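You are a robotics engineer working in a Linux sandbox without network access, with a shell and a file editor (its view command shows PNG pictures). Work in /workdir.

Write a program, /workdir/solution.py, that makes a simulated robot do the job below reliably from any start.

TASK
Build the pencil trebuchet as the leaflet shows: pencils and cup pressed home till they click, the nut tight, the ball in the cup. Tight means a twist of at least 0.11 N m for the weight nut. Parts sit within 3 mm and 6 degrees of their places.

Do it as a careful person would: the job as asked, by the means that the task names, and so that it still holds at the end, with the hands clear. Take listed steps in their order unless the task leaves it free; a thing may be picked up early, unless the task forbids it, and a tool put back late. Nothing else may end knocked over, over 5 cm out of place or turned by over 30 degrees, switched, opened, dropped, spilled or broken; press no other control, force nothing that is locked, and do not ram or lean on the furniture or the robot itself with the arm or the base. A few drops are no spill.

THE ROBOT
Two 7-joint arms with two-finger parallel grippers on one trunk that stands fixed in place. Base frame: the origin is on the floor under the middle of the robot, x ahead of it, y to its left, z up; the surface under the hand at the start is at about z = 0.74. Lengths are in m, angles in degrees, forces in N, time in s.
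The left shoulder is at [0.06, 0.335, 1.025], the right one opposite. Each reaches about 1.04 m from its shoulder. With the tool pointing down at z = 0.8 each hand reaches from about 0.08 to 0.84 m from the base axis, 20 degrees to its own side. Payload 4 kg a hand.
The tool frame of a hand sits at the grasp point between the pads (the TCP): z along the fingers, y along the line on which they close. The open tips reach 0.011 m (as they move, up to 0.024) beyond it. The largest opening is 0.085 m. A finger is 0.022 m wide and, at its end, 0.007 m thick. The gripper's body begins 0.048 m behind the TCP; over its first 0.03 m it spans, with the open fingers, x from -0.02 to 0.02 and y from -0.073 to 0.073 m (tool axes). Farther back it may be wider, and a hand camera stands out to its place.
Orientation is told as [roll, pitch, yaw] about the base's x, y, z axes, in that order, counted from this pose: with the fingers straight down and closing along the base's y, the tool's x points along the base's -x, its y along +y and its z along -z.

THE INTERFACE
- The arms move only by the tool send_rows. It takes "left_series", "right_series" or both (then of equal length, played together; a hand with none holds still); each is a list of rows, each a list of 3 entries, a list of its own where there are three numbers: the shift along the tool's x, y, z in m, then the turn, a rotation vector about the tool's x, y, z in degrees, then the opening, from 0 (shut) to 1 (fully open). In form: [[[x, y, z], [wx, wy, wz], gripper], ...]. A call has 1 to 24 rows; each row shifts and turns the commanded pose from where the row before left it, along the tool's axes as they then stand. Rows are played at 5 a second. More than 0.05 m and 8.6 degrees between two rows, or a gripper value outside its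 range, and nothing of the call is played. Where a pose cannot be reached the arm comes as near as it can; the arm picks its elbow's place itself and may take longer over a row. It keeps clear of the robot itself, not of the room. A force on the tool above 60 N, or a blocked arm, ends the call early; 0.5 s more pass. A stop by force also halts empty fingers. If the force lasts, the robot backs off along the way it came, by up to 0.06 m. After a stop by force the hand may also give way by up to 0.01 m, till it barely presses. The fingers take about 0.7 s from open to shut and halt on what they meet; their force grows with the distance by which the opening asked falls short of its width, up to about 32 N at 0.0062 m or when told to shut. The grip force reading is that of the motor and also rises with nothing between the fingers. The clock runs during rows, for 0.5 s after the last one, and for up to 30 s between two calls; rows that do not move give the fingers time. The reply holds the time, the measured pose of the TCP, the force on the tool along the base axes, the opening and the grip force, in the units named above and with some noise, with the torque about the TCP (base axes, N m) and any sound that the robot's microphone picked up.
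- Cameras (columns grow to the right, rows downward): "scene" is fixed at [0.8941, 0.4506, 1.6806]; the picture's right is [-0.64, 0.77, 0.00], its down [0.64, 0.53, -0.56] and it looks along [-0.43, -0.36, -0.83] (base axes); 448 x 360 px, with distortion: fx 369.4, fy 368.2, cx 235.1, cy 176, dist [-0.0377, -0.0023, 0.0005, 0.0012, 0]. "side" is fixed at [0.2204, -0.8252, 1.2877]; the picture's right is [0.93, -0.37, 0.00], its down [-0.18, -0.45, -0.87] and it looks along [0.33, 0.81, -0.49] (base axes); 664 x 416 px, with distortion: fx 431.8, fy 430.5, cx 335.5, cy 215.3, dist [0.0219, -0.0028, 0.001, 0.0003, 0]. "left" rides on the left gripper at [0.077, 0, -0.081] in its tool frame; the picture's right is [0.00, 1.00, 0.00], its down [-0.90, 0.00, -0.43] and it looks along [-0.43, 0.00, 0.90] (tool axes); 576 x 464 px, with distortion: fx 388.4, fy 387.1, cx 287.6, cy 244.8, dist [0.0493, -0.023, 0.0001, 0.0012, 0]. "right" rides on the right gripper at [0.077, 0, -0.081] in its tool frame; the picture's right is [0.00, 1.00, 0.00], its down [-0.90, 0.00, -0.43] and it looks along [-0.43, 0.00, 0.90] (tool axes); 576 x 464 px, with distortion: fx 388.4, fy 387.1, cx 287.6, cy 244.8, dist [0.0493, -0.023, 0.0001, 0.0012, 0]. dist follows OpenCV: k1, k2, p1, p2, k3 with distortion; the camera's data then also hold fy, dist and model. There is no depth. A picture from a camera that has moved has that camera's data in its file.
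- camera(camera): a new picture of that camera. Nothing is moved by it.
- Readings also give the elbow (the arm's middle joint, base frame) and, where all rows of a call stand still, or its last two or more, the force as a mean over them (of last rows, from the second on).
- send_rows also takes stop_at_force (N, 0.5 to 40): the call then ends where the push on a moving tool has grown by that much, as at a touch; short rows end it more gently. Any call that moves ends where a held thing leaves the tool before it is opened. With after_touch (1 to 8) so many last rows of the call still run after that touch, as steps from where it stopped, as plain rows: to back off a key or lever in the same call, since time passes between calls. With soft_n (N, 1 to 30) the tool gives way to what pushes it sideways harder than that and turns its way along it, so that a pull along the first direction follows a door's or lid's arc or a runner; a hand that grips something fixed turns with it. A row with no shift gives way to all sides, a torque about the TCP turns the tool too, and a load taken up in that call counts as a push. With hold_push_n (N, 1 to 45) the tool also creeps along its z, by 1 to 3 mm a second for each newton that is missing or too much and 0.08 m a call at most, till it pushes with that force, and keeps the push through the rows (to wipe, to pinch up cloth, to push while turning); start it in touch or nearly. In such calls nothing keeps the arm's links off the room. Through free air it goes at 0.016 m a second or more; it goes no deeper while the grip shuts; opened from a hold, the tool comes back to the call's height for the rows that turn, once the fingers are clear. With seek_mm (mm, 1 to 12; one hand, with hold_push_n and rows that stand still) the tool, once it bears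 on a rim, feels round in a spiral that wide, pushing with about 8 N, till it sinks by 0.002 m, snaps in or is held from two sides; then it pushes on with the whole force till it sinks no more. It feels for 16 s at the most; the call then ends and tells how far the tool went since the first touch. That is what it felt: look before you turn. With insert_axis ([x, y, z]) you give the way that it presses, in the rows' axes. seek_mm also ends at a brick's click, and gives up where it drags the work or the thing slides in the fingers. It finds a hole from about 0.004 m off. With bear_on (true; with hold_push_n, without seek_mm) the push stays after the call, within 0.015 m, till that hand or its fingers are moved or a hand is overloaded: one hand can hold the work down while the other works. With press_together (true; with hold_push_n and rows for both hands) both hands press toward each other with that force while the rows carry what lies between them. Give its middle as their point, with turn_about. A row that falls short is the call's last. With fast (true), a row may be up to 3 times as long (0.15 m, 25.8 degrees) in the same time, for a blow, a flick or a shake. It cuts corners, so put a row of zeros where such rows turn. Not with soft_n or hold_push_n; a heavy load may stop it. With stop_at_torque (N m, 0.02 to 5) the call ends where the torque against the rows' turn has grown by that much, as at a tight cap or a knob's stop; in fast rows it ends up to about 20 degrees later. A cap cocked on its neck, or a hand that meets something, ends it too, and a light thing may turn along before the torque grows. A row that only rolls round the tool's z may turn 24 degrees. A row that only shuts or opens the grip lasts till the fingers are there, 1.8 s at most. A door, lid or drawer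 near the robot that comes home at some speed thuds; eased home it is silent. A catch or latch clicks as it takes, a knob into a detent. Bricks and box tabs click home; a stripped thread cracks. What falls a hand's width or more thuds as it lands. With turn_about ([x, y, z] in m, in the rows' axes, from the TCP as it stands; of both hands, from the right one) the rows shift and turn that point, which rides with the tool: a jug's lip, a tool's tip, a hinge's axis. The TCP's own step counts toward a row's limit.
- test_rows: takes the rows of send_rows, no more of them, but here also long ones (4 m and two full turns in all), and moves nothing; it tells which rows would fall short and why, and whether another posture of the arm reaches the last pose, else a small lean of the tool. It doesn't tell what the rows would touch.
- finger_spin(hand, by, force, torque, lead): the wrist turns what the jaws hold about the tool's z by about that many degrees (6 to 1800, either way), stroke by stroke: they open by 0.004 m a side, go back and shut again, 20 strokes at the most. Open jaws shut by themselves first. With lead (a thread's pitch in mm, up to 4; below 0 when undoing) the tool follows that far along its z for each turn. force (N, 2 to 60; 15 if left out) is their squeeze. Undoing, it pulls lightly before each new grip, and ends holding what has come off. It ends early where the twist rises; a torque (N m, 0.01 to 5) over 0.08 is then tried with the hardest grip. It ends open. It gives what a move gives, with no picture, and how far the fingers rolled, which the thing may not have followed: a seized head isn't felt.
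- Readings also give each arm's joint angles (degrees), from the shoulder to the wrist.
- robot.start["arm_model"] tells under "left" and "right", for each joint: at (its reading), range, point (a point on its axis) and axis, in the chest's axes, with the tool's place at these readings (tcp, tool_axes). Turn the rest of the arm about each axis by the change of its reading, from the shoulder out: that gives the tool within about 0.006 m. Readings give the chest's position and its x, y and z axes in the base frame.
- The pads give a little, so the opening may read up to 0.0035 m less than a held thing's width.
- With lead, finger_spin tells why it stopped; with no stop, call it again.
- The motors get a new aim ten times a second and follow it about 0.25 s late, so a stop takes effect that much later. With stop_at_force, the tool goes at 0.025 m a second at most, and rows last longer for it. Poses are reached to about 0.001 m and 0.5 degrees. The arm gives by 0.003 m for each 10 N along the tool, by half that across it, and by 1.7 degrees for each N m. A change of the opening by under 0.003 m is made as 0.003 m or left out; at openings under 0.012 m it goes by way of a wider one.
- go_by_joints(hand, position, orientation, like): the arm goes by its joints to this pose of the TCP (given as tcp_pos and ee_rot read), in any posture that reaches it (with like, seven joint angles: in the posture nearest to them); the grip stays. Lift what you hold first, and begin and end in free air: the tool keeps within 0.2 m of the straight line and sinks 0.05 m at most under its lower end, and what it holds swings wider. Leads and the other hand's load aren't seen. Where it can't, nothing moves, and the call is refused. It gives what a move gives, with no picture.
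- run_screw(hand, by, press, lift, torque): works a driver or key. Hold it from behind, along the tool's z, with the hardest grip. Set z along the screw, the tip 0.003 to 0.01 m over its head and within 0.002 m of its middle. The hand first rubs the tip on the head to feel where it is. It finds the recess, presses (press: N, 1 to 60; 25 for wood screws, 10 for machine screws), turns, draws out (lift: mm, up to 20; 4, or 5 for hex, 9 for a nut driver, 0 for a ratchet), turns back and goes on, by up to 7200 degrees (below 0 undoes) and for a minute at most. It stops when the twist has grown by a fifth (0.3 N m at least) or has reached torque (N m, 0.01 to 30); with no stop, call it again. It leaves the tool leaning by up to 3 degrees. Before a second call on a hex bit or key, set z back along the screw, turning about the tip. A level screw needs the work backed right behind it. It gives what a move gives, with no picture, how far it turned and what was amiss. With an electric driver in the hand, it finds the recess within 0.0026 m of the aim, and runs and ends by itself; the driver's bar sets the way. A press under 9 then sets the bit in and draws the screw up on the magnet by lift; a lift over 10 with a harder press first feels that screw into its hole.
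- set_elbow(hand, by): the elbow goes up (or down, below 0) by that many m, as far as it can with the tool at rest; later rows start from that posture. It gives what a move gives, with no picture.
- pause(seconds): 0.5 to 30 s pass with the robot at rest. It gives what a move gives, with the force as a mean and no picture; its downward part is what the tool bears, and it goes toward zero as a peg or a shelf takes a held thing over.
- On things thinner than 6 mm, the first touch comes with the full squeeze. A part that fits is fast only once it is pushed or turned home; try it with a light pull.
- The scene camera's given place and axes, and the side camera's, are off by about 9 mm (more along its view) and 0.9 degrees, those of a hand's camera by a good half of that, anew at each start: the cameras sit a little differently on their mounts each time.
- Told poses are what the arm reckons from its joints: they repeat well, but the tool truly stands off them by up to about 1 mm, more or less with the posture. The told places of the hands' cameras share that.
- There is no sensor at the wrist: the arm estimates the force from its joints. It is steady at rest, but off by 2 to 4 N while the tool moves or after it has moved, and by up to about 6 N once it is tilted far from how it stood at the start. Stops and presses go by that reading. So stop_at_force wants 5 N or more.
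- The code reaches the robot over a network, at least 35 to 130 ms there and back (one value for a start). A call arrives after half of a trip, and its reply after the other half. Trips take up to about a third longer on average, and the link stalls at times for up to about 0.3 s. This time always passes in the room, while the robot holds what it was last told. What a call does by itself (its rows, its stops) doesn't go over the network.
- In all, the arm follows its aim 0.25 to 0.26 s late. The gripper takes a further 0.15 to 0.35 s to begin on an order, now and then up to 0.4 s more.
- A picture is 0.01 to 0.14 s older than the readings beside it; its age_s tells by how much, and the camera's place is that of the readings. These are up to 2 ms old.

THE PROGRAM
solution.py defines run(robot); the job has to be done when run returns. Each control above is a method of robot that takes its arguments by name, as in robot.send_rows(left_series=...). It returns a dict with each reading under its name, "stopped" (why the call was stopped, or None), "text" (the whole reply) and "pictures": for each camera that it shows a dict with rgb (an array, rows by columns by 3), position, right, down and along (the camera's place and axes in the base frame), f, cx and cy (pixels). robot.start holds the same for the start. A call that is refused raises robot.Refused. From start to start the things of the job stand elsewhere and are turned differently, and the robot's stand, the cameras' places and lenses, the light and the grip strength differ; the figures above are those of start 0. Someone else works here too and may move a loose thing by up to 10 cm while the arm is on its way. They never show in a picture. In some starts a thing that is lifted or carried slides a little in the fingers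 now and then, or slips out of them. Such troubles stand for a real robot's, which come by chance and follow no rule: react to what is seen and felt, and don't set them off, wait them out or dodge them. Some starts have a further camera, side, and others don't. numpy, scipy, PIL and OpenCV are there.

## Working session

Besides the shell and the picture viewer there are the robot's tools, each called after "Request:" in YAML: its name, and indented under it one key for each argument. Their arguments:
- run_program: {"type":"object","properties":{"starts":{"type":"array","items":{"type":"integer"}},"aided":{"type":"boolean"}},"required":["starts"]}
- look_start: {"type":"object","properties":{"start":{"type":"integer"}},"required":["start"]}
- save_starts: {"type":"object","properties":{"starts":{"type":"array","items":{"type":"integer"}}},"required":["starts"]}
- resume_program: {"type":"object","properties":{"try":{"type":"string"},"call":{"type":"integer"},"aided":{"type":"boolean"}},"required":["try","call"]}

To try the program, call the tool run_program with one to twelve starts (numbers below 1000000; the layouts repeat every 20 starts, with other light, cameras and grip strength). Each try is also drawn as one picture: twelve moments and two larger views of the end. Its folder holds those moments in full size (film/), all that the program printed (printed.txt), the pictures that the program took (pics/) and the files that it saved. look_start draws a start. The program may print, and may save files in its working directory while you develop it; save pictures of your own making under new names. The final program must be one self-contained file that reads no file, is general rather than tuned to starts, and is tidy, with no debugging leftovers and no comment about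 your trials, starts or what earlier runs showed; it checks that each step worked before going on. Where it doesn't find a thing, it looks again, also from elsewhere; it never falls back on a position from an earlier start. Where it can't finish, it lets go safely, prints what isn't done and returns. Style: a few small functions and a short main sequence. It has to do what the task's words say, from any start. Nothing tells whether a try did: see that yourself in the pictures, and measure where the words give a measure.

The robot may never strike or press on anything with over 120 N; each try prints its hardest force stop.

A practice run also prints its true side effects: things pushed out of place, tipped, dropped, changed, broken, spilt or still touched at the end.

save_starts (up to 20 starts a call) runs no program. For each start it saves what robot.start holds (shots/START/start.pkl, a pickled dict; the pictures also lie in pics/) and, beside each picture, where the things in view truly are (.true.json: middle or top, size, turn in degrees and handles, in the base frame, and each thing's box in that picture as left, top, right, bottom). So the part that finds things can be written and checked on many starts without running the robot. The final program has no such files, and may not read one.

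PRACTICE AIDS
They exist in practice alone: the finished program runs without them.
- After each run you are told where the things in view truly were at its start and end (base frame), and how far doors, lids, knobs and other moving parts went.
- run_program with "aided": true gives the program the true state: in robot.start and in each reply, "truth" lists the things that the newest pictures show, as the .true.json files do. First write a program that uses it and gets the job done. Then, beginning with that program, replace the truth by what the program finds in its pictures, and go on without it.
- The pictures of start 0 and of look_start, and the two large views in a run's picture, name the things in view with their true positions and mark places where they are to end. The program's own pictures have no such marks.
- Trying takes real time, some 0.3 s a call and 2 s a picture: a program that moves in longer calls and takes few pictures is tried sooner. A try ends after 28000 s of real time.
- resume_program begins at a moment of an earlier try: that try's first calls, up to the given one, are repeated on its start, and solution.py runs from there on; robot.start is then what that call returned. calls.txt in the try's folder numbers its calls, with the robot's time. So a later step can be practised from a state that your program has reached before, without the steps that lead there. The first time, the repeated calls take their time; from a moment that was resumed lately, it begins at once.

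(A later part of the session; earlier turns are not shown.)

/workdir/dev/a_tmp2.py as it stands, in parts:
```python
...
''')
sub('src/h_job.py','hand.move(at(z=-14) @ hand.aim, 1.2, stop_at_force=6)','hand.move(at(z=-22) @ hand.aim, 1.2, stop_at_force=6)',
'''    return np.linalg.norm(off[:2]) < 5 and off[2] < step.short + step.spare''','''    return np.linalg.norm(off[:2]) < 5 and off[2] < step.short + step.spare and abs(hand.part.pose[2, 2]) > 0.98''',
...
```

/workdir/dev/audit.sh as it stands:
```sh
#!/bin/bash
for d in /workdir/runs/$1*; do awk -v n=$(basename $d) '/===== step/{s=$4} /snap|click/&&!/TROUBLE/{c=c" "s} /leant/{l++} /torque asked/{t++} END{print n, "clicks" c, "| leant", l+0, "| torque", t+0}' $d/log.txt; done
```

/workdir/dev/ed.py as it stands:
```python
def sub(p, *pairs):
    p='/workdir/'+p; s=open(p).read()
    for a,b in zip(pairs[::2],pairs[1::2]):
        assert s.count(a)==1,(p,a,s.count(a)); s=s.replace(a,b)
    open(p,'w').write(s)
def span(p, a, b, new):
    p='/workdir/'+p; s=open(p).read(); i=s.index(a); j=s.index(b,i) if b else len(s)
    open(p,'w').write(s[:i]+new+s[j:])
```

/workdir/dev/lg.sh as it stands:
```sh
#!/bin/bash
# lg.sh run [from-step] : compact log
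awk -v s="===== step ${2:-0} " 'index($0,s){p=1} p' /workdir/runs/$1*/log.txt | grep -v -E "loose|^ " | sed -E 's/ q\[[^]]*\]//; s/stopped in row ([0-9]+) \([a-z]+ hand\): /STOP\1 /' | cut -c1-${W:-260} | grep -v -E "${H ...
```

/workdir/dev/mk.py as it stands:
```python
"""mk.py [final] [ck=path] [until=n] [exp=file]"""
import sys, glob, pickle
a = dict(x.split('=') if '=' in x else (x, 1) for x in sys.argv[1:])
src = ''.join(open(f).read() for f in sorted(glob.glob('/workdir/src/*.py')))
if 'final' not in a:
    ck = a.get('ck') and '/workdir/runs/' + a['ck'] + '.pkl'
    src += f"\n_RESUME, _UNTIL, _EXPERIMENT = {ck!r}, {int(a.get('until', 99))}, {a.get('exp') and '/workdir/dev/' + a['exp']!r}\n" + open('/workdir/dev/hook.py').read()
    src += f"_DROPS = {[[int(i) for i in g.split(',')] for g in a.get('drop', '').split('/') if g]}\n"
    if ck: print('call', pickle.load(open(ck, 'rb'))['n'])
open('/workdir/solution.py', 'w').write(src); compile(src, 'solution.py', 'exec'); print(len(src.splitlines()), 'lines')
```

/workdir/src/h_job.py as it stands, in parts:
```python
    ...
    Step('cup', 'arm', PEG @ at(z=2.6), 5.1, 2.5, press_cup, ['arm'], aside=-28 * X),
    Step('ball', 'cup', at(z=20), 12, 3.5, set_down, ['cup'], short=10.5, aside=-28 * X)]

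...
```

```bash
cd /workdir/dev; W=200 ./lg.sh 057_start40202 10 | grep -v set_ | awk '/===== step 12/{exit} {print}' | head -40;  W=200 HIDE=zzz ./lg.sh 057_start40202 19 | grep -v set_ | awk '/===== step 20/{exit} {print}' | tail -22
```

```text
[484] ===== step 10 fit the block cpu 1
[502] examine block True [294.6 145.3 749.1] z-axis [-83.5 -55.1 0.2] 
[506] locate 0506_l block 1 merit 0.38 at [439.5 442. 750.6] d [0. -0.4 -0. ] rot [-0. -0. -0.6] 
[506] TROUBLE the block is not where it was
[520] examine block True [439.7 440.9 749. ] z-axis [-17.7 98.4 -0. ] 
[529] locate 0529_r block 1 merit 0.72 at [294.2 145.4 749.1] d [-0.4 0.1 0. ] rot [0. 0. 0.1] 
[533] send r9 force=8 [294.4 145.5 765.6] r[-0.1 0. -56.3] F[1. 0.1 2.6] w46.5 g0.0 | 
[543] send r8 force=6 [254.7 50.4 767.3] r[-0.1 -0.1 0.2] F[1.3 0.8 2.6] w38.7 g24.1 | 
[544] send r4 force=6 [255.1 50.5 765.6] r[-0.2 -0.1 0.2] F[0. 0.2 7.1] w38.7 g24.1 | 
[554] locate 0554_l block 1 merit 0.71 at [439.1 441.2 749.1] d [-0.6 0.3 0.1] rot [0. -0. -0.1] 
[558] send l9 force=8 [441.8 441. 775.8] r[0. -15. -170.] F[0.4 -0.5 -0.4] w46.5 g0.1 | 
[566] send l7 force=6 [636.8 372.4 780. ] r[0.3 -14.9 -135.4] F[0.6 -0.9 1.2] w38.7 g23.3 | 
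[567] send l5 force=6 [636.8 372.7 779.3] r[0.2 -14.8 -135.3] F[0.1 -1.7 -0.4] w38.7 g22.5 | STOP5 ; 
[586] examine block True [255.1 50.1 749.1] z-axis [0.4 -100. -0.2] 
[590] locate 0590_l block 1 merit 0.79 at [254.8 50.5 749.2] d [-0.2 0.4 0.1] rot [0. -0. 0.] 
[593] send l9 force=8 [254.8 48.7 763.8] r[0.1 -45.1 89.7] F[1.1 0.6 1.8] w78.1 g0.0 | 
[604] send l8 force=6 [614.2 456.5 763. ] r[-1. 45.1 -91.3] F[0.4 1.2 0.5] w70.1 g23.8 | 
[605] send l4 force=6 [614.6 456.6 761.6] r[-0.5 45.2 -90.9] F[-0.6 0.7 4. ] w70.1 g23.5 | 
[623] examine block True [614.7 471.3 759.4] z-axis [-0. -0.1 100. ] 
[627] locate 0627_l block 1 merit 0.83 at [614. 471.2 759.5] d [-0.7 -0.1 0.1] rot [0. 0. -0.2] 
[630] send l9 force=8 [614. 471.1 769.5] r[-0.2 -0.1 179.1] F[0.3 -0.7 -1.1] w26.4 g0.0 | 
[637] follow 0637_l block 1 merit 0.69 at [456.2 20.1 962.5] d [-0.1 0.4 0.5] rot [0.1 -0.1 -0.1] 
[637] locate 0637_l pencil 4 merit 0.70 at [415.1 22. 834.4] d [0.3 0.4 0. ] rot [-0. -0. 0.3] 
[642] send l8 force=6 [456.6 21.7 935.1] r[0. -0.4 89.4] F[0.2 -1.4 -0.2] w18.0 g24.3 | 
[643] send l4 force=6 [456.8 21.8 932.3] r[-0.1 -0.2 89.4] F[0.4 -0.8 2.2] w18.0 g23.8 | 
[648] locate 0648_l pencil 4 merit 0.76 at [415. 22.1 834.4] d [-0.1 0.1 0. ] rot [-0. -0. 0.2] 
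[648] locate 0648_l block 1 merit 0.78 at [456.5 21.4 923.3] d [-0.4 -1. -0. ] rot [-0.1 0. -0.6] 
[648] ===== step 11 fit the block cpu 70
[662] examine block True [635. 371.3 749.1] z-axis [-68.9 72.5 0.1] 
[664] go_b hand=left ition=[0.47, 0.4, 1.07] ation=[0, 0, 180] like=[25, 17, 25, 85, -8, 80, 0] [469.9 400. 1069.8] r[0.1 0.1 179.9] F[0.8 0.1 0.9] w84.9 g0.0 | 
[670] locate 0670_l block 1 merit 0.77 at [635.9 370.8 749.4] d [0.8 -0.5 0.2] rot [-0. -0. -0.1] 
[674] send l9 force=8 [634.5 372.1 763.1] r[-0.1 -44.9 -46.5] F[1.9 -0.1 -0.1] w78.1 g0.0 | 
[684] send l7 force=6 [634.7 437.1 763.6] r[-0.1 45.1 -89.9] F[0.8 2.6 0.8] w70.1 g23.3 | 
[685] send l4 force=6 [634.8 437.2 761.1] r[0.1 45.2 -89.7] F[-0.3 2.5 4.7] w70.1 g23.9 | 
[702] examine block True [635.1 450.5 759.4] z-axis [0.1 -0. 100. ] 
[706] locate 0706_l block 1 merit 0.79 at [634.4 450.8 759.5] d [-0.7 0.3 0.1] rot [0. 0. -0.2] 
[711] send l9 force=8 [634.6 451. 769. ] r[-0.2 -0.2 -179.5] F[1. -0.7 0.6] w26.4 g0.1 | 
[718] follow 0718_l block 1 merit 0.71 at [373.1 21.7 964.6] d [-0.1 0.4 0.4] rot [0.1 -0.2 0.4] 
[718] locate 0718_l pencil 4 merit 0.79 at [415.1 21.8 834.5] d [0.1 -0.3 0. ] rot [-0. -0. -0.5] 
[723] send l8 force=6 [373. 21.2 936.2] r[-0.1 -0.3 89.9] F[1.4 0.3 -0.4] w18.0 g24.0 | 
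[1028] send r17 [470.6 -400.5 1038.2] r[-0.4 0.5 -179.7] F[0.4 1. 1.8] w19.5 g0.0 | 
[1030] send l24 [262.1 11.6 871.7] r[-1.1 2.4 -173.3] F[0.9 -0.6 2.1] w52.4 g0.1 | 
[1031] send l6 [228. -23. 822.4] r[0.2 3.5 -149.4] F[1.7 0.3 0.5] w52.4 g0.0 | 
[1033] locate 1033_l ball 1 merit 0.87 at [232.2 -20.7 751.7] d [-0.2 -0.1 0. ] rot [-0. -0. 0.1] 
[1034] send l5 [229.1 -22.4 802.7] r[0.2 3.5 -149.4] F[1.1 0.5 0.3] w30.4 g0.0 | 
[1035] send l4 [229.1 -22.5 803.2] r[0.2 3.5 -149.4] F[1.7 0.1 1. ] w30.4 g0.1 | 
[1036] send l4 [229.5 -22.4 802.8] r[0.2 3.5 -149.4] F[1. -0.1 1.8] w30.4 g0.1 | 
[1037] send l9 force=8 [230.9 -21.4 767.9] r[0.2 3.5 -149.4] F[1.7 -0.6 0.2] w30.4 g0.0 | 
[1038] send l1 [230.9 -21.4 767.9] r[0.2 3.5 -149.4] F[1.6 -0.7 0.1] w21.7 g18.4 | 
[1039] send l1 [230.9 -21.5 767.9] r[0.2 3.5 -149.4] F[1.7 -0.8 0.3] w21.7 g18.6 | 
[1041] send l19 [407.3 145.9 1005.5] r[0. 0.2 -104.2] F[0.5 -0.3 0.3] w21.7 g17.9 | 
[1043] follow 1043_l ball 1 merit 0.69 at [407.3 145.5 991.9] d [0. -0.9 2.9] rot [-3.8 1. -0. ] 
[1043] locate 1043_l cup 1 merit 0.82 at [415.2 171. 945.6] d [-0.1 -1.5 0.1] rot [0. 0. -0.] 
[1044] send l7 [413.1 171.5 982.3] r[0.1 3.9 -104.3] F[1.1 0. 0.9] w21.7 g17.9 | 
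[1045] send l4 [415.3 169.9 983.7] r[0.1 3.9 -104.3] F[0.7 0.2 1.7] w21.7 g18.7 | 
[1046] send l4 [414.9 170.6 983.4] r[0.1 3.9 -104.3] F[1.6 0. 1.1] w21.7 g18.1 | 
[1047] send l1 force=10 [415.2 170.8 979.4] r[0.1 3.9 -104.3] F[0.6 0.6 2.5] w21.7 g18.1 | 
[1048] send l1 [415.1 170.8 979.4] r[0.1 3.9 -104.3] F[0.6 0.7 1.6] w31.9 g0.1 | 
[1049] send l1 [415.1 170.8 979.4] r[0.1 3.9 -104.3] F[0.7 0.7 1.6] w31.9 g0.0 | 
[1050] send l4 [413.9 168.1 1023.9] r[0.2 3.9 -104.3] F[1.2 0.1 1.6] w31.9 g0.2 | 
[1052] locate 1052_l cup 1 merit 0.70 at [414.7 171.1 945.6] d [-0.5 0.1 0. ] rot [0. -0. 0.] 
[1052] locate 1052_l ball 1 merit 0.62 at [413.2 168.9 956. ] d [-1.5 -2.1 0.4] rot [-0. -0. 0.] 
```

```bash
cd /workdir/runs/057_start40202; grep -h "follow.* ball" ../05[46]*/log.txt | sed -E 's/.*merit (\S+) at .* d (\[.*\]) rot.*/\1 \2/' | tr '\n' ';'; python3 -c "
import cv2,numpy as np
a=cv2.imread('o1043_l.jpg')[400:928,300:850]; b=cv2.imread('o1052_l.jpg')[300:828,300:850]
cv2.imwrite('/tmp/a.png',np.hstack([a,b]))"
```

```text
0.87 [-0.4 -0.3 -0.2];0.79 [-0.5 0.1 0.1];0.88 [-0. -0.1 0.2];0.80 [0.1 0. 0.1];0.84 [-0. 0.2 -0.3];0.85 [-0.2 0.2 -0. ];0.78 [-0.1 -0. 0.1];0.87 [0.8 -0.2 -0.7];0.87 [-0.3 0.3 0. ];0.69 [-0.7 -0.8 0.7];0.84 [0.1 0. -0.3];0.85 [0.3 -0. -2.5];0.83 [0.1 0. -0. ];0.84 [-0.5 0.1 -0.2];0.86 [0. 0. 0.3];0.81 [0.1 -0.1 -0. ];0.86 [0.8 0. -0.5];0.79 [0.1 -0. -0.2];0.85 [-0.5 0.1 -0.2];0.87 [0. 0.2 0.2];0.84 [0.1 0.1 0.2];0.77 [-0.1 -0. 0.2];
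```

View /tmp/a.png

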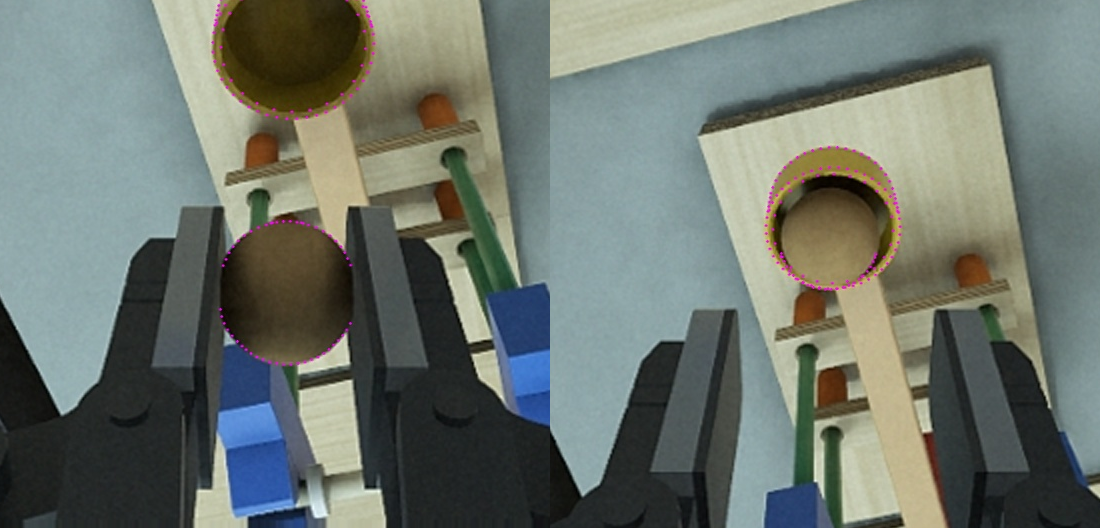

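```bash
cd /workdir/dev; python3 - <<'E'
from ed import *
sub('src/h_job.py', "short=10.5, aside", "short=12, aside")
E
python3 mk.py; cp -r ../src ../src_058
```

```text
1708 lines
```

Request:
run_program:
  starts: [50006,50108,50210,50311,50412,50516,50618,50719,50800,50902,51003,51109]

```text
start 50006: the program ran to its end; ended at 1719 s after 985 calls; force stops 0; side effects: none; picture: runs/058_start50006/film.png
truly, at the start (base frame, m): trebuchet base middle [0.572, 0.071, 0.751], turned -84.0 degrees; pencil grip middle [0.426, 0.371, 0.766], turned 61.0 degrees; pencil grip middle [0.723, 0.395, 0.757], turned 112.0 degrees; pencil grip middle [0.58, 0.488, 0.748], turned -14.0 degrees; pencil grip middle [0.444, 0.003, 0.757], turned -48.0 degrees; cross brace middle [0.524, 0.384, 0.762], turned -1.0 degrees; bearing block middle [0.421, 0.06, 0.759], turned 2.0 degrees; cross brace middle [0.469, 0.385, 0.762], turned -1.0 degrees; bearing block middle [0.456, 0.157, 0.759], turned 84.0 degrees; red prop middle [0.66, -0.273, 0.835], turned -90.0 degrees; throwing arm middle [0.546, -0.143, 0.79], turned 0.0 degrees; steel weight middle [0.519, -0.112, 0.753], turned 109.0 degrees; steel weight middle [0.8, -0.268, 0.744], turned 80.0 degrees; steel weight middle [0.59, -0.296, 0.753], turned 25.0 degrees; cork ball middle [0.368, -0.155, 0.751], turned -123.0 degrees; green pencil middle [0.652, 0.431, 0.838], turned -91.0 degrees
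truly, at the end (base frame, m): trebuchet base middle [0.572, 0.071, 0.751], turned -84.0 degrees; pencil grip middle [0.533, 0.043, 0.779], turned 49.0 degrees; pencil grip middle [0.612, 0.099, 0.779], turned 101.0 degrees; pencil grip middle [0.617, 0.05, 0.779], turned 150.0 degrees; pencil grip middle [0.529, 0.09, 0.779], turned -30.0 degrees; cross brace middle [0.569, 0.094, 0.801], turned 96.0 degrees; bearing block middle [0.53, 0.066, 0.923], turned -84.0 degrees; cross brace middle [0.575, 0.046, 0.801], turned 96.0 degrees; bearing block middle [0.614, 0.075, 0.923], turned 96.0 degrees; red prop middle [0.58, 0.001, 0.841], turned -71.0 degrees; throwing arm middle [0.568, 0.105, 0.955], turned -84.0 degrees; steel weight middle [0.58, 0.002, 0.946], turned 131.0 degrees; steel weight middle [0.579, 0.001, 0.964], turned 108.0 degrees; steel weight middle [0.58, 0.001, 0.955], turned 56.0 degrees; cork ball middle [0.555, 0.219, 0.955], turned -71.0 degrees; green pencil middle [0.617, 0.051, 0.834], turned -129.0 degrees
The trebuchet is built.
step 21 calls 985 t 1719.0 cpu 133

start 50108: the program ran to its end; ended at 1731 s after 1037 calls; force stops 0; side effects: none; picture: runs/058_start50108/film.png
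truly, at the start (base frame, m): trebuchet base middle [0.515, -0.022, 0.751], turned -87.0 degrees; pencil grip middle [0.545, 0.292, 0.766], turned 14.0 degrees; pencil grip middle [0.41, 0.101, 0.757], turned -106.0 degrees; pencil grip middle [0.641, -0.099, 0.757], turned -149.0 degrees; pencil grip middle [0.396, -0.079, 0.757], turned -51.0 degrees; cross brace middle [0.488, 0.278, 0.762], turned 0.0 degrees; bearing block middle [0.778, 0.213, 0.759], turned 3.0 degrees; cross brace middle [0.433, 0.278, 0.762], turned 0.0 degrees; bearing block middle [0.349, 0.058, 0.759], turned -87.0 degrees; red prop middle [0.61, -0.373, 0.835], turned -90.0 degrees; throwing arm middle [0.496, -0.243, 0.79], turned 0.0 degrees; steel weight middle [0.681, -0.17, 0.744], turned -91.0 degrees; steel weight middle [0.654, -0.239, 0.752], turned -120.0 degrees; steel weight middle [0.763, -0.319, 0.744], turned 33.0 degrees; cork ball middle [0.388, -0.141, 0.751], turned 124.0 degrees; green pencil middle [0.615, 0.326, 0.838], turned -90.0 degrees
truly, at the end (base frame, m): trebuchet base middle [0.515, -0.022, 0.751], turned -87.0 degrees; pencil grip middle [0.558, -0.043, 0.779], turned -15.0 degrees; pencil grip middle [0.474, -0.048, 0.779], turned -90.0 degrees; pencil grip middle [0.472, 0.0, 0.779], turned -77.0 degrees; pencil grip middle [0.556, 0.004, 0.779], turned -31.0 degrees; cross brace middle [0.516, -0.045, 0.801], turned 93.0 degrees; bearing block middle [0.474, -0.024, 0.923], turned 94.0 degrees; cross brace middle [0.514, 0.003, 0.801], turned 93.0 degrees; bearing block middle [0.558, -0.019, 0.923], turned -86.0 degrees; red prop middle [0.52, -0.091, 0.841], turned -57.0 degrees; throwing arm middle [0.514, 0.013, 0.955], turned -87.0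 degrees; steel weight middle [0.52, -0.09, 0.946], turned -85.0 degrees; steel weight middle [0.52, -0.09, 0.955], turned -104.0 degrees; steel weight middle [0.52, -0.09, 0.964], turned 56.0 degrees; cork ball middle [0.507, 0.128, 0.955], turned 157.0 degrees; green pencil middle [0.558, -0.043, 0.834], turned -132.0 degrees
While trying to fit the block: the left arm fell short.
While trying to fit the nut: a part slipped in the fingers.
While trying to fit the cup: a part slipped in the fingers.
The trebuchet is built.
step 21 calls 1037 t 1730.7 cpu 144

start 50210: the program ran to its end; ended at 1749 s after 1022 calls; force stops 0; side effects: none; picture: runs/058_start50210/film.png
truly, at the start (base frame, m): trebuchet base middle [0.565, 0.122, 0.751], turned -90.0 degrees; pencil grip middle [0.484, 0.55, 0.757], turned 131.0 degrees; pencil grip middle [0.512, 0.306, 0.766], turned 127.0 degrees; pencil grip middle [0.657, 0.586, 0.757], turned -137.0 degrees; pencil grip middle [0.729, 0.528, 0.757], turned -165.0 degrees; cross brace middle [0.538, 0.428, 0.762], turned 0.0 degrees; bearing block middle [0.59, 0.261, 0.76], turned 1.0 degrees; cross brace middle [0.483, 0.428, 0.762], turned 0.0 degrees; bearing block middle [0.39, 0.102, 0.759], turned 129.0 degrees; red prop middle [0.652, -0.229, 0.835], turned -92.0 degrees; throwing arm middle [0.543, -0.095, 0.79], turned -2.0 degrees; steel weight middle [0.51, -0.145, 0.753], turned 101.0 degrees; steel weight middle [0.684, -0.119, 0.753], turned 87.0 degrees; steel weight middle [0.795, -0.258, 0.744], turned -140.0 degrees; cork ball middle [0.737, -0.243, 0.751], turned -137.0 degrees; green pencil middle [0.665, 0.476, 0.838], turned -90.0 degrees
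truly, at the end (base frame, m): trebuchet base middle [0.565, 0.122, 0.751], turned -90.0 degrees; pencil grip middle [0.523, 0.098, 0.779], turned 63.0 degrees; pencil grip middle [0.523, 0.147, 0.779], turned 141.0 degrees; pencil grip middle [0.607, 0.147, 0.779], turned -174.0 degrees; pencil grip middle [0.607, 0.098, 0.779], turned 142.0 degrees; cross brace middle [0.565, 0.146, 0.801], turned 90.0 degrees; bearing block middle [0.607, 0.123, 0.923], turned -90.0 degrees; cross brace middle [0.566, 0.098, 0.801], turned 90.0 degrees; bearing block middle [0.524, 0.122, 0.923], turned 90.0 degrees; red prop middle [0.566, 0.052, 0.841], turned -61.0 degrees; throwing arm middle [0.566, 0.156, 0.955], turned -90.0 degrees; steel weight middle [0.566, 0.053, 0.946], turned 118.0 degrees; steel weight middle [0.567, 0.052, 0.955], turned 112.0 degrees; steel weight middle [0.567, 0.052, 0.964], turned -104.0 degrees; cork ball middle [0.567, 0.272, 0.955], turned -107.0 degrees; green pencil middle [0.607, 0.098, 0.834], turned -120.0 degrees
While trying to fit the cup: the place for the cup was not to be seen.
The trebuchet is built.
step 21 calls 1022 t 1749.2 cpu 137

start 50311: the program ran to its end; ended at 1611 s after 951 calls; force stops 0; side effects: none; picture: runs/058_start50311/film.png
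truly, at the start (base frame, m): trebuchet base middle [0.53, -0.007, 0.751], turned -89.0 degrees; pencil grip middle [0.59, 0.148, 0.766], turned -9.0 degrees; pencil grip middle [0.403, 0.007, 0.757], turned 6.0 degrees; pencil grip middle [0.675, 0.169, 0.748], turned -99.0 degrees; pencil grip middle [0.644, 0.244, 0.766], turned 22.0 degrees; cross brace middle [0.488, 0.278, 0.762], turned 0.0 degrees; bearing block middle [0.397, 0.061, 0.759], turned -4.0 degrees; cross brace middle [0.433, 0.278, 0.762], turned 0.0 degrees; bearing block middle [0.377, -0.091, 0.759], turned 120.0 degrees; red prop middle [0.598, -0.382, 0.835], turned -90.0 degrees; throwing arm middle [0.484, -0.252, 0.79], turned 0.0 degrees; steel weight middle [0.434, -0.213, 0.753], turned 44.0 degrees; steel weight middle [0.745, -0.428, 0.744], turned 54.0 degrees; steel weight middle [0.369, -0.245, 0.753], turned 27.0 degrees; cork ball middle [0.483, -0.471, 0.751], turned 142.0 degrees; green pencil middle [0.615, 0.326, 0.838], turned -90.0 degrees
truly, at the end (base frame, m): trebuchet base middle [0.53, -0.006, 0.751], turned -89.0 degrees; pencil grip middle [0.488, -0.031, 0.779], turned 29.0 degrees; pencil grip middle [0.573, -0.029, 0.779], turned 54.0 degrees; pencil grip middle [0.572, 0.018, 0.779], turned 26.0 degrees; cross brace middle [0.531, -0.03, 0.801], turned 92.0 degrees; bearing block middle [0.488, -0.008, 0.923], turned -89.0 degrees; cross brace middle [0.53, 0.018, 0.801], turned 92.0 degrees; bearing block middle [0.572, -0.005, 0.923], turned 92.0 degrees; red prop middle [0.533, -0.076, 0.841], turned -60.0 degrees; throwing arm middle [0.529, 0.028, 0.955], turned -88.0 degrees; steel weight middle [0.533, -0.076, 0.946], turned 57.0 degrees;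 steel weight middle [0.533, -0.076, 0.955], turned 91.0 degrees; steel weight middle [0.533, -0.076, 0.964], turned 39.0 degrees; cork ball middle [0.526, 0.144, 0.955], turned -110.0 degrees; green pencil middle [0.573, -0.029, 0.834], turned -119.0 degrees; green pencil middle [0.489, -0.032, 0.834], turned -119.0 degrees
The trebuchet is built.
step 21 calls 951 t 1611.0 cpu 136

start 50412: the program ran to its end; ended at 1693 s after 974 calls; force stops 0; side effects: none; picture: runs/058_start50412/film.png
truly, at the start (base frame, m): trebuchet base middle [0.501, -0.065, 0.751], turned -85.0 degrees; pencil grip middle [0.583, 0.235, 0.766], turned 178.0 degrees; pencil grip middle [0.339, 0.055, 0.757], turned -145.0 degrees; pencil grip middle [0.468, 0.339, 0.757], turned 58.0 degrees; pencil grip middle [0.785, 0.167, 0.757], turned -166.0 degrees; cross brace middle [0.488, 0.228, 0.762], turned 0.0 degrees; bearing block middle [0.532, 0.374, 0.759], turned 124.0 degrees; cross brace middle [0.433, 0.228, 0.762], turned 0.0 degrees; bearing block middle [0.345, -0.021, 0.759], turned 112.0 degrees; red prop middle [0.615, -0.423, 0.835], turned -92.0 degrees; throwing arm middle [0.505, -0.29, 0.79], turned -2.0 degrees; steel weight middle [0.654, -0.3, 0.753], turned 179.0 degrees; steel weight middle [0.627, -0.237, 0.751], turned 139.0 degrees; steel weight middle [0.347, -0.107, 0.744], turned 65.0 degrees; cork ball middle [0.32, -0.464, 0.751], turned -57.0 degrees; green pencil middle [0.615, 0.276, 0.838], turned -90.0 degrees
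truly, at the end (base frame, m): trebuchet base middle [0.501, -0.065, 0.751], turned -85.0 degrees; pencil grip middle [0.458, -0.045, 0.779], turned 137.0 degrees; pencil grip middle [0.541, -0.038, 0.779], turned -110.0 degrees; pencil grip middle [0.462, -0.093, 0.779], turned 2.0 degrees; cross brace middle [0.503, -0.089, 0.801], turned 95.0 degrees; bearing block middle [0.46, -0.069, 0.923], turned 96.0 degrees; cross brace middle [0.499, -0.041, 0.801], turned 95.0 degrees; bearing block middle [0.543, -0.061, 0.923], turned 96.0 degrees; red prop middle [0.508, -0.135, 0.841], turned -56.0 degrees; throwing arm middle [0.498, -0.031, 0.955], turned -84.0 degrees; steel weight middle [0.51, -0.134, 0.946], turned -152.0 degrees; steel weight middle [0.509, -0.134, 0.964], turned 145.0 degrees; steel weight middle [0.509, -0.134, 0.955], turned 54.0 degrees; cork ball middle [0.487, 0.081, 0.955], turned 111.0 degrees; green pencil middle [0.546, -0.085, 0.834], turned -130.0 degrees; green pencil middle [0.462, -0.093, 0.834], turned -130.0 degrees
The trebuchet is built.
step 21 calls 974 t 1692.8 cpu 129

start 50516: the program ran to its end; ended at 1748 s after 1035 calls; force stops 0; side effects: none; picture: runs/058_start50516/film.png
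truly, at the start (base frame, m): trebuchet base middle [0.534, 0.075, 0.751], turned -94.0 degrees; pencil grip middle [0.521, 0.22, 0.755], turned -112.0 degrees; pencil grip middle [0.701, 0.438, 0.757], turned -57.0 degrees; pencil grip middle [0.413, 0.179, 0.757], turned -160.0 degrees; pencil grip middle [0.335, 0.338, 0.757], turned 71.0 degrees; cross brace middle [0.488, 0.378, 0.762], turned 0.0 degrees; bearing block middle [0.677, 0.273, 0.759], turned -97.0 degrees; cross brace middle [0.433, 0.378, 0.762], turned 0.0 degrees; bearing block middle [0.663, 0.196, 0.759], turned 154.0 degrees; red prop middle [0.61, -0.273, 0.835], turned -90.0 degrees; throwing arm middle [0.496, -0.143, 0.79], turned 0.0 degrees; steel weight middle [0.369, 0.055, 0.744], turned -72.0 degrees; steel weight middle [0.331, -0.097, 0.744], turned 14.0 degrees; steel weight middle [0.456, -0.186, 0.753], turned 85.0 degrees; cork ball middle [0.384, -0.237, 0.76], turned -38.0 degrees; green pencil middle [0.615, 0.426, 0.838], turned -90.0 degrees
truly, at the end (base frame, m): trebuchet base middle [0.534, 0.075, 0.751], turned -94.0 degrees; pencil grip middle [0.574, 0.048, 0.779], turned 94.0 degrees; pencil grip middle [0.578, 0.096, 0.779], turned -88.0 degrees; pencil grip middle [0.494, 0.101, 0.779], turned -139.0 degrees; pencil grip middle [0.49, 0.053, 0.779], turned -6.0 degrees; cross brace middle [0.533, 0.051, 0.801], turned 86.0 degrees; bearing block middle [0.491, 0.078, 0.923], turned -94.0 degrees; cross brace middle [0.536, 0.099, 0.801], turned 86.0 degrees; bearing block middle [0.576, 0.073, 0.923], turned 86.0 degrees; red prop middle [0.529, 0.005, 0.841], turned -65.0 degrees; throwing arm middle [0.536, 0.11, 0.956], turned -94.0 degrees; steel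 weight middle [0.529, 0.006, 0.955], turned -70.0 degrees; steel weight middle [0.529, 0.006, 0.964], turned 34.0 degrees; steel weight middle [0.529, 0.006, 0.946], turned 96.0 degrees; cork ball middle [0.543, 0.224, 0.955], turned -100.0 degrees; green pencil middle [0.574, 0.048, 0.834], turned -124.0 degrees
While trying to fit the grip: the fingers missed the grip.
The trebuchet is built.
step 21 calls 1035 t 1747.9 cpu 140

start 50618: the program ran to its end; ended at 1597 s after 951 calls; force stops 0; side effects: none; picture: runs/058_start50618/film.png
truly, at the start (base frame, m): trebuchet base middle [0.522, -0.011, 0.751], turned -89.0 degrees; pencil grip middle [0.528, 0.343, 0.766], turned -179.0 degrees; pencil grip middle [0.425, 0.005, 0.757], turned 170.0 degrees; pencil grip middle [0.623, -0.011, 0.757], turned -9.0 degrees; pencil grip middle [0.352, 0.239, 0.766], turned 154.0 degrees; cross brace middle [0.488, 0.278, 0.762], turned 0.0 degrees; bearing block middle [0.641, 0.422, 0.759], turned 166.0 degrees; cross brace middle [0.433, 0.278, 0.762], turned 0.0 degrees; bearing block middle [0.378, 0.357, 0.768], turned 127.0 degrees; red prop middle [0.618, -0.36, 0.835], turned -85.0 degrees; throwing arm middle [0.494, -0.24, 0.79], turned 5.0 degrees; steel weight middle [0.674, -0.387, 0.749], turned 96.0 degrees; steel weight middle [0.489, -0.413, 0.753], turned 96.0 degrees; steel weight middle [0.632, -0.168, 0.75], turned -67.0 degrees; cork ball middle [0.343, -0.473, 0.751], turned -118.0 degrees; green pencil middle [0.615, 0.326, 0.838], turned -90.0 degrees
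truly, at the end (base frame, m): trebuchet base middle [0.522, -0.011, 0.751], turned -89.0 degrees; pencil grip middle [0.481, 0.011, 0.779], turned 99.0 degrees; pencil grip middle [0.481, -0.036, 0.779], turned 153.0 degrees; pencil grip middle [0.565, -0.034, 0.779], turned -17.0 degrees; pencil grip middle [0.564, 0.013, 0.779], turned -175.0 degrees; cross brace middle [0.522, -0.036, 0.801], turned 91.0 degrees; bearing block middle [0.564, -0.01, 0.923], turned 92.0 degrees; cross brace middle [0.522, 0.012, 0.801], turned 91.0 degrees; bearing block middle [0.48, -0.012, 0.923], turned -89.0 degrees; red prop middle [0.524, -0.081, 0.841], turned -60.0 degrees; throwing arm middle [0.521, 0.023, 0.955], turned -89.0 degrees; steel weight middle [0.523, -0.08, 0.946], turned 124.0 degrees; steel weight middle [0.524, -0.08, 0.964], turned 173.0 degrees; steel weight middle [0.523, -0.08, 0.955], turned -83.0 degrees; cork ball middle [0.521, 0.139, 0.955], turned -165.0 degrees; green pencil middle [0.565, -0.035, 0.834], turned -118.0 degrees
While trying to fit the block: the block is not where it was.
The trebuchet is built.
step 21 calls 951 t 1596.9 cpu 141

start 50719: the program ran to its end; ended at 1862 s after 1095 calls; force stops 0; side effects: none; picture: runs/058_start50719/film.png
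truly, at the start (base frame, m): trebuchet base middle [0.454, 0.023, 0.751], turned -80.0 degrees; pencil grip middle [0.318, 0.383, 0.766], turned 75.0 degrees; pencil grip middle [0.335, 0.32, 0.766], turned 70.0 degrees; pencil grip middle [0.28, 0.127, 0.757], turned 54.0 degrees; pencil grip middle [0.747, 0.281, 0.757], turned 39.0 degrees; cross brace middle [0.438, 0.328, 0.762], turned 0.0 degrees; bearing block middle [0.32, 0.004, 0.759], turned -97.0 degrees; cross brace middle [0.383, 0.328, 0.762], turned 0.0 degrees; bearing block middle [0.486, 0.445, 0.749], turned -175.0 degrees; red prop middle [0.56, -0.323, 0.835], turned -90.0 degrees; throwing arm middle [0.446, -0.193, 0.79], turned 0.0 degrees; steel weight middle [0.294, -0.278, 0.751], turned -139.0 degrees; steel weight middle [0.504, -0.157, 0.753], turned 51.0 degrees; steel weight middle [0.536, -0.457, 0.744], turned -87.0 degrees; cork ball middle [0.639, -0.237, 0.751], turned 25.0 degrees; green pencil middle [0.565, 0.376, 0.838], turned -90.0 degrees
truly, at the end (base frame, m): trebuchet base middle [0.454, 0.023, 0.751], turned -80.0 degrees; pencil grip middle [0.417, -0.009, 0.779], turned -7.0 degrees; pencil grip middle [0.491, 0.054, 0.779], turned 14.0 degrees; pencil grip middle [0.409, 0.039, 0.779], turned 90.0 degrees; pencil grip middle [0.499, 0.007, 0.779], turned -9.0 degrees; cross brace middle [0.458, -0.001, 0.801], turned 101.0 degrees; bearing block middle [0.495, 0.031, 0.923], turned -80.0 degrees; cross brace middle [0.45, 0.046, 0.801], turned 100.0 degrees; bearing block middle [0.412, 0.016, 0.923], turned 100.0 degrees; red prop middle [0.467, -0.046, 0.841], turned -50.0 degrees; throwing arm middle [0.448, 0.057, 0.956], turned -80.0 degrees; steel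 weight middle [0.466, -0.044, 0.964], turned 156.0 degrees; steel weight middle [0.466, -0.044, 0.946], turned 66.0 degrees; steel weight middle [0.466, -0.044, 0.955], turned -38.0 degrees; cork ball middle [0.428, 0.17, 0.955], turned 28.0 degrees; green pencil middle [0.499, 0.007, 0.834], turned -125.0 degrees
While trying to fit the block: the fingers missed the block.
The trebuchet is built.
step 21 calls 1095 t 1862.0 cpu 211

start 50800: the program ran to its end; ended at 1584 s after 941 calls; force stops 0; side effects: none; picture: runs/058_start50800/film.png
truly, at the start (base frame, m): trebuchet base middle [0.521, 0.041, 0.751], turned -89.0 degrees; pencil grip middle [0.389, 0.226, 0.766], turned -56.0 degrees; pencil grip middle [0.34, 0.142, 0.757], turned 161.0 degrees; pencil grip middle [0.316, 0.202, 0.757], turned 176.0 degrees; pencil grip middle [0.48, 0.437, 0.757], turned 170.0 degrees; cross brace middle [0.488, 0.328, 0.762], turned 0.0 degrees; bearing block middle [0.652, 0.129, 0.759], turned 4.0 degrees; cross brace middle [0.433, 0.328, 0.762], turned 0.0 degrees; bearing block middle [0.398, -0.06, 0.759], turned 68.0 degrees; red prop middle [0.61, -0.323, 0.835], turned -90.0 degrees; throwing arm middle [0.496, -0.193, 0.79], turned 0.0 degrees; steel weight middle [0.403, -0.407, 0.744], turned 69.0 degrees; steel weight middle [0.615, -0.155, 0.753], turned 89.0 degrees; steel weight middle [0.329, -0.051, 0.744], turned -77.0 degrees; cork ball middle [0.41, 0.063, 0.751], turned 79.0 degrees; green pencil middle [0.615, 0.376, 0.838], turned -90.0 degrees
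truly, at the end (base frame, m): trebuchet base middle [0.521, 0.041, 0.751], turned -89.0 degrees; pencil grip middle [0.563, 0.066, 0.779], turned -73.0 degrees; pencil grip middle [0.48, 0.016, 0.779], turned 174.0 degrees; pencil grip middle [0.563, 0.018, 0.779], turned -179.0 degrees; pencil grip middle [0.479, 0.064, 0.779], turned 89.0 degrees; cross brace middle [0.522, 0.017, 0.801], turned 91.0 degrees; bearing block middle [0.564, 0.042, 0.923], turned -88.0 degrees; cross brace middle [0.521, 0.065, 0.801], turned 92.0 degrees; bearing block middle [0.48, 0.04, 0.923], turned 91.0 degrees; red prop middle [0.523, -0.029, 0.841], turned -61.0 degrees; throwing arm middle [0.521, 0.075, 0.955], turned -88.0 degrees; steel weight middle [0.524, -0.029, 0.955], turned 109.0 degrees; steel weight middle [0.524, -0.029, 0.946], turned 101.0 degrees; steel weight middle [0.524, -0.029, 0.964], turned -53.0 degrees; cork ball middle [0.517, 0.188, 0.955], turned 82.0 degrees; green pencil middle [0.564, 0.018, 0.834], turned -134.0 degrees
The trebuchet is built.
step 21 calls 941 t 1584.5 cpu 138

start 50902: the program ran to its end; ended at 2015 s after 1188 calls; force stops 0; side effects: none; picture: runs/058_start50902/film.png
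truly, at the start (base frame, m): trebuchet base middle [0.415, 0.022, 0.751], turned -90.0 degrees; pencil grip middle [0.565, 0.296, 0.757], turned 90.0 degrees; pencil grip middle [0.528, 0.123, 0.757], turned -48.0 degrees; pencil grip middle [0.517, 0.003, 0.757], turned -30.0 degrees; pencil grip middle [0.595, 0.379, 0.757], turned 33.0 degrees; cross brace middle [0.388, 0.328, 0.762], turned 0.0 degrees; bearing block middle [0.44, 0.441, 0.749], turned 10.0 degrees; cross brace middle [0.333, 0.328, 0.762], turned 0.0 degrees; bearing block middle [0.254, 0.232, 0.768], turned -49.0 degrees; red prop middle [0.502, -0.304, 0.835], turned -88.0 degrees; throwing arm middle [0.384, -0.178, 0.79], turned 2.0 degrees; steel weight middle [0.308, -0.07, 0.744], turned 83.0 degrees; steel weight middle [0.547, -0.217, 0.75], turned 131.0 degrees; steel weight middle [0.254, -0.426, 0.744], turned -45.0 degrees; cork ball middle [0.233, -0.02, 0.751], turned 115.0 degrees; green pencil middle [0.515, 0.376, 0.838], turned -90.0 degrees
truly, at the end (base frame, m): trebuchet base middle [0.415, 0.022, 0.751], turned -90.0 degrees; pencil grip middle [0.373, 0.046, 0.779], turned 22.0 degrees; pencil grip middle [0.457, 0.047, 0.779], turned -25.0 degrees; pencil grip middle [0.457, -0.002, 0.779], turned -38.0 degrees; pencil grip middle [0.374, -0.002, 0.779], turned -53.0 degrees; cross brace middle [0.415, -0.002, 0.801], turned 90.0 degrees; bearing block middle [0.374, 0.022, 0.923], turned -90.0 degrees; cross brace middle [0.415, 0.046, 0.801], turned 91.0 degrees; bearing block middle [0.457, 0.023, 0.923], turned -90.0 degrees; red prop middle [0.416, -0.048, 0.841], turned -61.0 degrees; throwing arm middle [0.415, 0.057, 0.955], turned -90.0 degrees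; steel weight middle [0.416, -0.047, 0.946], turned 98.0 degrees; steel weight middle [0.416, -0.047, 0.955], turned 162.0 degrees; steel weight middle [0.416, -0.047, 0.964], turned 28.0 degrees; cork ball middle [0.415, 0.172, 0.955], turned 161.0 degrees; green pencil middle [0.457, -0.002, 0.834], turned -135.0 degrees
While trying to fit the grip: a part slipped in the fingers.
While trying to fit the grip: the grip is not where it was.
While trying to fit the block: a part slipped in the fingers.
The trebuchet is built.
step 21 calls 1188 t 2014.5 cpu 201

start 51003: the program ran to its end; ended at 1915 s after 1106 calls; force stops 0; side effects: none; picture: runs/058_start51003/film.png
truly, at the start (base frame, m): trebuchet base middle [0.565, -0.028, 0.751], turned -90.0 degrees; pencil grip middle [0.534, 0.344, 0.766], turned 19.0 degrees; pencil grip middle [0.698, 0.305, 0.748], turned -92.0 degrees; pencil grip middle [0.42, 0.403, 0.757], turned -165.0 degrees; pencil grip middle [0.418, 0.136, 0.766], turned -5.0 degrees; cross brace middle [0.516, 0.264, 0.762], turned 3.0 degrees; bearing block middle [0.796, 0.284, 0.759], turned -123.0 degrees; cross brace middle [0.461, 0.261, 0.762], turned 3.0 degrees; bearing block middle [0.437, 0.068, 0.759], turned -165.0 degrees; red prop middle [0.66, -0.373, 0.835], turned -90.0 degrees; throwing arm middle [0.546, -0.243, 0.79], turned 0.0 degrees; steel weight middle [0.741, -0.345, 0.744], turned 180.0 degrees; steel weight middle [0.425, -0.055, 0.744], turned -177.0 degrees; steel weight middle [0.587, -0.294, 0.753], turned -179.0 degrees; cork ball middle [0.792, -0.43, 0.751], turned -144.0 degrees; green pencil middle [0.64, 0.319, 0.838], turned -87.0 degrees
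truly, at the end (base frame, m): trebuchet base middle [0.565, -0.028, 0.751], turned -90.0 degrees; pencil grip middle [0.523, -0.004, 0.779], turned 13.0 degrees; pencil grip middle [0.607, -0.052, 0.779], turned -25.0 degrees; pencil grip middle [0.524, -0.052, 0.779], turned 123.0 degrees; pencil grip middle [0.607, -0.004, 0.779], turned -18.0 degrees; cross brace middle [0.565, -0.004, 0.801], turned 90.0 degrees; bearing block middle [0.524, -0.028, 0.923], turned -90.0 degrees; cross brace middle [0.565, -0.052, 0.801], turned 90.0 degrees; bearing block middle [0.607, -0.027, 0.923], turned 91.0 degrees; red prop middle [0.566, -0.097, 0.841], turned -63.0 degrees; throwing arm middle [0.564, 0.006, 0.955], turned -89.0 degrees; steel weight middle [0.566, -0.097, 0.946], turned -157.0 degrees; steel weight middle [0.566, -0.098, 0.955], turned 172.0 degrees; steel weight middle [0.566, -0.098, 0.964], turned -162.0 degrees; cork ball middle [0.563, 0.123, 0.955], turned -98.0 degrees; green pencil middle [0.607, -0.052, 0.834], turned -120.0 degrees
While trying to fit the grip: a part slipped in the fingers.
The trebuchet is built.
step 21 calls 1106 t 1914.9 cpu 179

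start 51109: the program ran to its end; ended at 1677 s after 995 calls; force stops 0; side effects: none; picture: runs/058_start51109/film.png
truly, at the start (base frame, m): trebuchet base middle [0.42, -0.067, 0.751], turned -89.0 degrees; pencil grip middle [0.274, 0.193, 0.766], turned 147.0 degrees; pencil grip middle [0.58, 0.206, 0.757], turned -85.0 degrees; pencil grip middle [0.558, 0.058, 0.757], turned 117.0 degrees; pencil grip middle [0.355, 0.354, 0.757], turned 4.0 degrees; cross brace middle [0.388, 0.228, 0.762], turned 0.0 degrees; bearing block middle [0.528, 0.337, 0.759], turned -174.0 degrees; cross brace middle [0.333, 0.228, 0.762], turned 0.0 degrees; bearing block middle [0.254, -0.151, 0.759], turned 99.0 degrees; red prop middle [0.5, -0.418, 0.835], turned -93.0 degrees; throwing arm middle [0.393, -0.282, 0.79], turned -3.0 degrees; steel weight middle [0.57, -0.129, 0.744], turned 8.0 degrees; steel weight middle [0.304, -0.284, 0.753], turned 87.0 degrees; steel weight middle [0.52, -0.534, 0.744], turned 16.0 degrees; cork ball middle [0.445, -0.372, 0.76], turned 7.0 degrees; green pencil middle [0.515, 0.276, 0.838], turned -90.0 degrees
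truly, at the end (base frame, m): trebuchet base middle [0.42, -0.067, 0.751], turned -89.0 degrees; pencil grip middle [0.463, -0.09, 0.779], turned 60.0 degrees; pencil grip middle [0.462, -0.043, 0.779], turned -154.0 degrees; pencil grip middle [0.377, -0.043, 0.779], turned 127.0 degrees; pencil grip middle [0.379, -0.092, 0.779], turned -115.0 degrees; cross brace middle [0.421, -0.091, 0.801], turned 91.0 degrees; bearing block middle [0.462, -0.066, 0.923], turned 92.0 degrees; cross brace middle [0.42, -0.043, 0.801], turned 91.0 degrees; bearing block middle [0.377, -0.068, 0.923], turned 91.0 degrees; red prop middle [0.422, -0.136, 0.841], turned -60.0 degrees; throwing arm middle [0.419, -0.033, 0.955], turned -88.0 degrees; steel weight middle [0.423, -0.136, 0.946], turned 14.0 degrees; steel weight middle [0.423, -0.136, 0.964], turned 105.0 degrees; steel weight middle [0.423, -0.137, 0.955], turned 71.0 degrees; cork ball middle [0.414, 0.08, 0.955], turned 58.0 degrees; green pencil middle [0.462, -0.09, 0.834], turned -134.0 degrees
The trebuchet is built.
step 21 calls 995 t 1677.1 cpu 144
```

```bash
cd /workdir/dev; ./audit.sh 058; cat mk.py; ls /workdir
```

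```text
058_start50006 clicks 0 1 2 3 18 | leant 0 | torque 2
058_start50108 clicks 0 1 2 3 18 | leant 0 | torque 2
058_start50210 clicks 0 1 2 3 18 | leant 0 | torque 2
058_start50311 clicks 0 1 2 3 18 | leant 0 | torque 2
058_start50412 clicks 0 1 2 3 18 | leant 0 | torque 2
058_start50516 clicks 0 1 2 3 18 | leant 0 | torque 2
058_start50618 clicks 0 1 2 3 18 | leant 0 | torque 2
058_start50719 clicks 0 1 2 3 18 | leant 0 | torque 2
058_start50800 clicks 0 1 2 3 18 | leant 0 | torque 2
058_start50902 clicks 0 1 2 3 18 | leant 0 | torque 2
058_start51003 clicks 0 1 2 3 18 | leant 0 | torque 2
058_start51109 clicks 0 1 2 3 18 | leant 0 | torque 2
"""mk.py [final] [ck=path] [until=n] [exp=file]"""
import sys, glob, pickle
a = dict(x.split('=') if '=' in x else (x, 1) for x in sys.argv[1:])
src = ''.join(open(f).read() for f in sorted(glob.glob('/workdir/src/*.py')))
if 'final' not in a:
    ck = a.get('ck') and '/workdir/runs/' + a['ck'] + '.pkl'
    src += f"\n_RESUME, _UNTIL, _EXPERIMENT = {ck!r}, {int(a.get('until', 99))}, {a.get('exp') and '/workdir/dev/' + a['exp']!r}\n" + open('/workdir/dev/hook.py').read()
    src += f"_DROPS = {[[int(i) for i in g.split(',')] for g in a.get('drop', '').split('/') if g]}\n"
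    if ck: print('call', pickle.load(open(ck, 'rb'))['n'])
open('/workdir/solution.py', 'w').write(src); compile(src, 'solution.py', 'exec'); print(len(src.splitlines()), 'lines')
dev
pics
runs
shots
solution.py
src
src_054
src_058
start0
```

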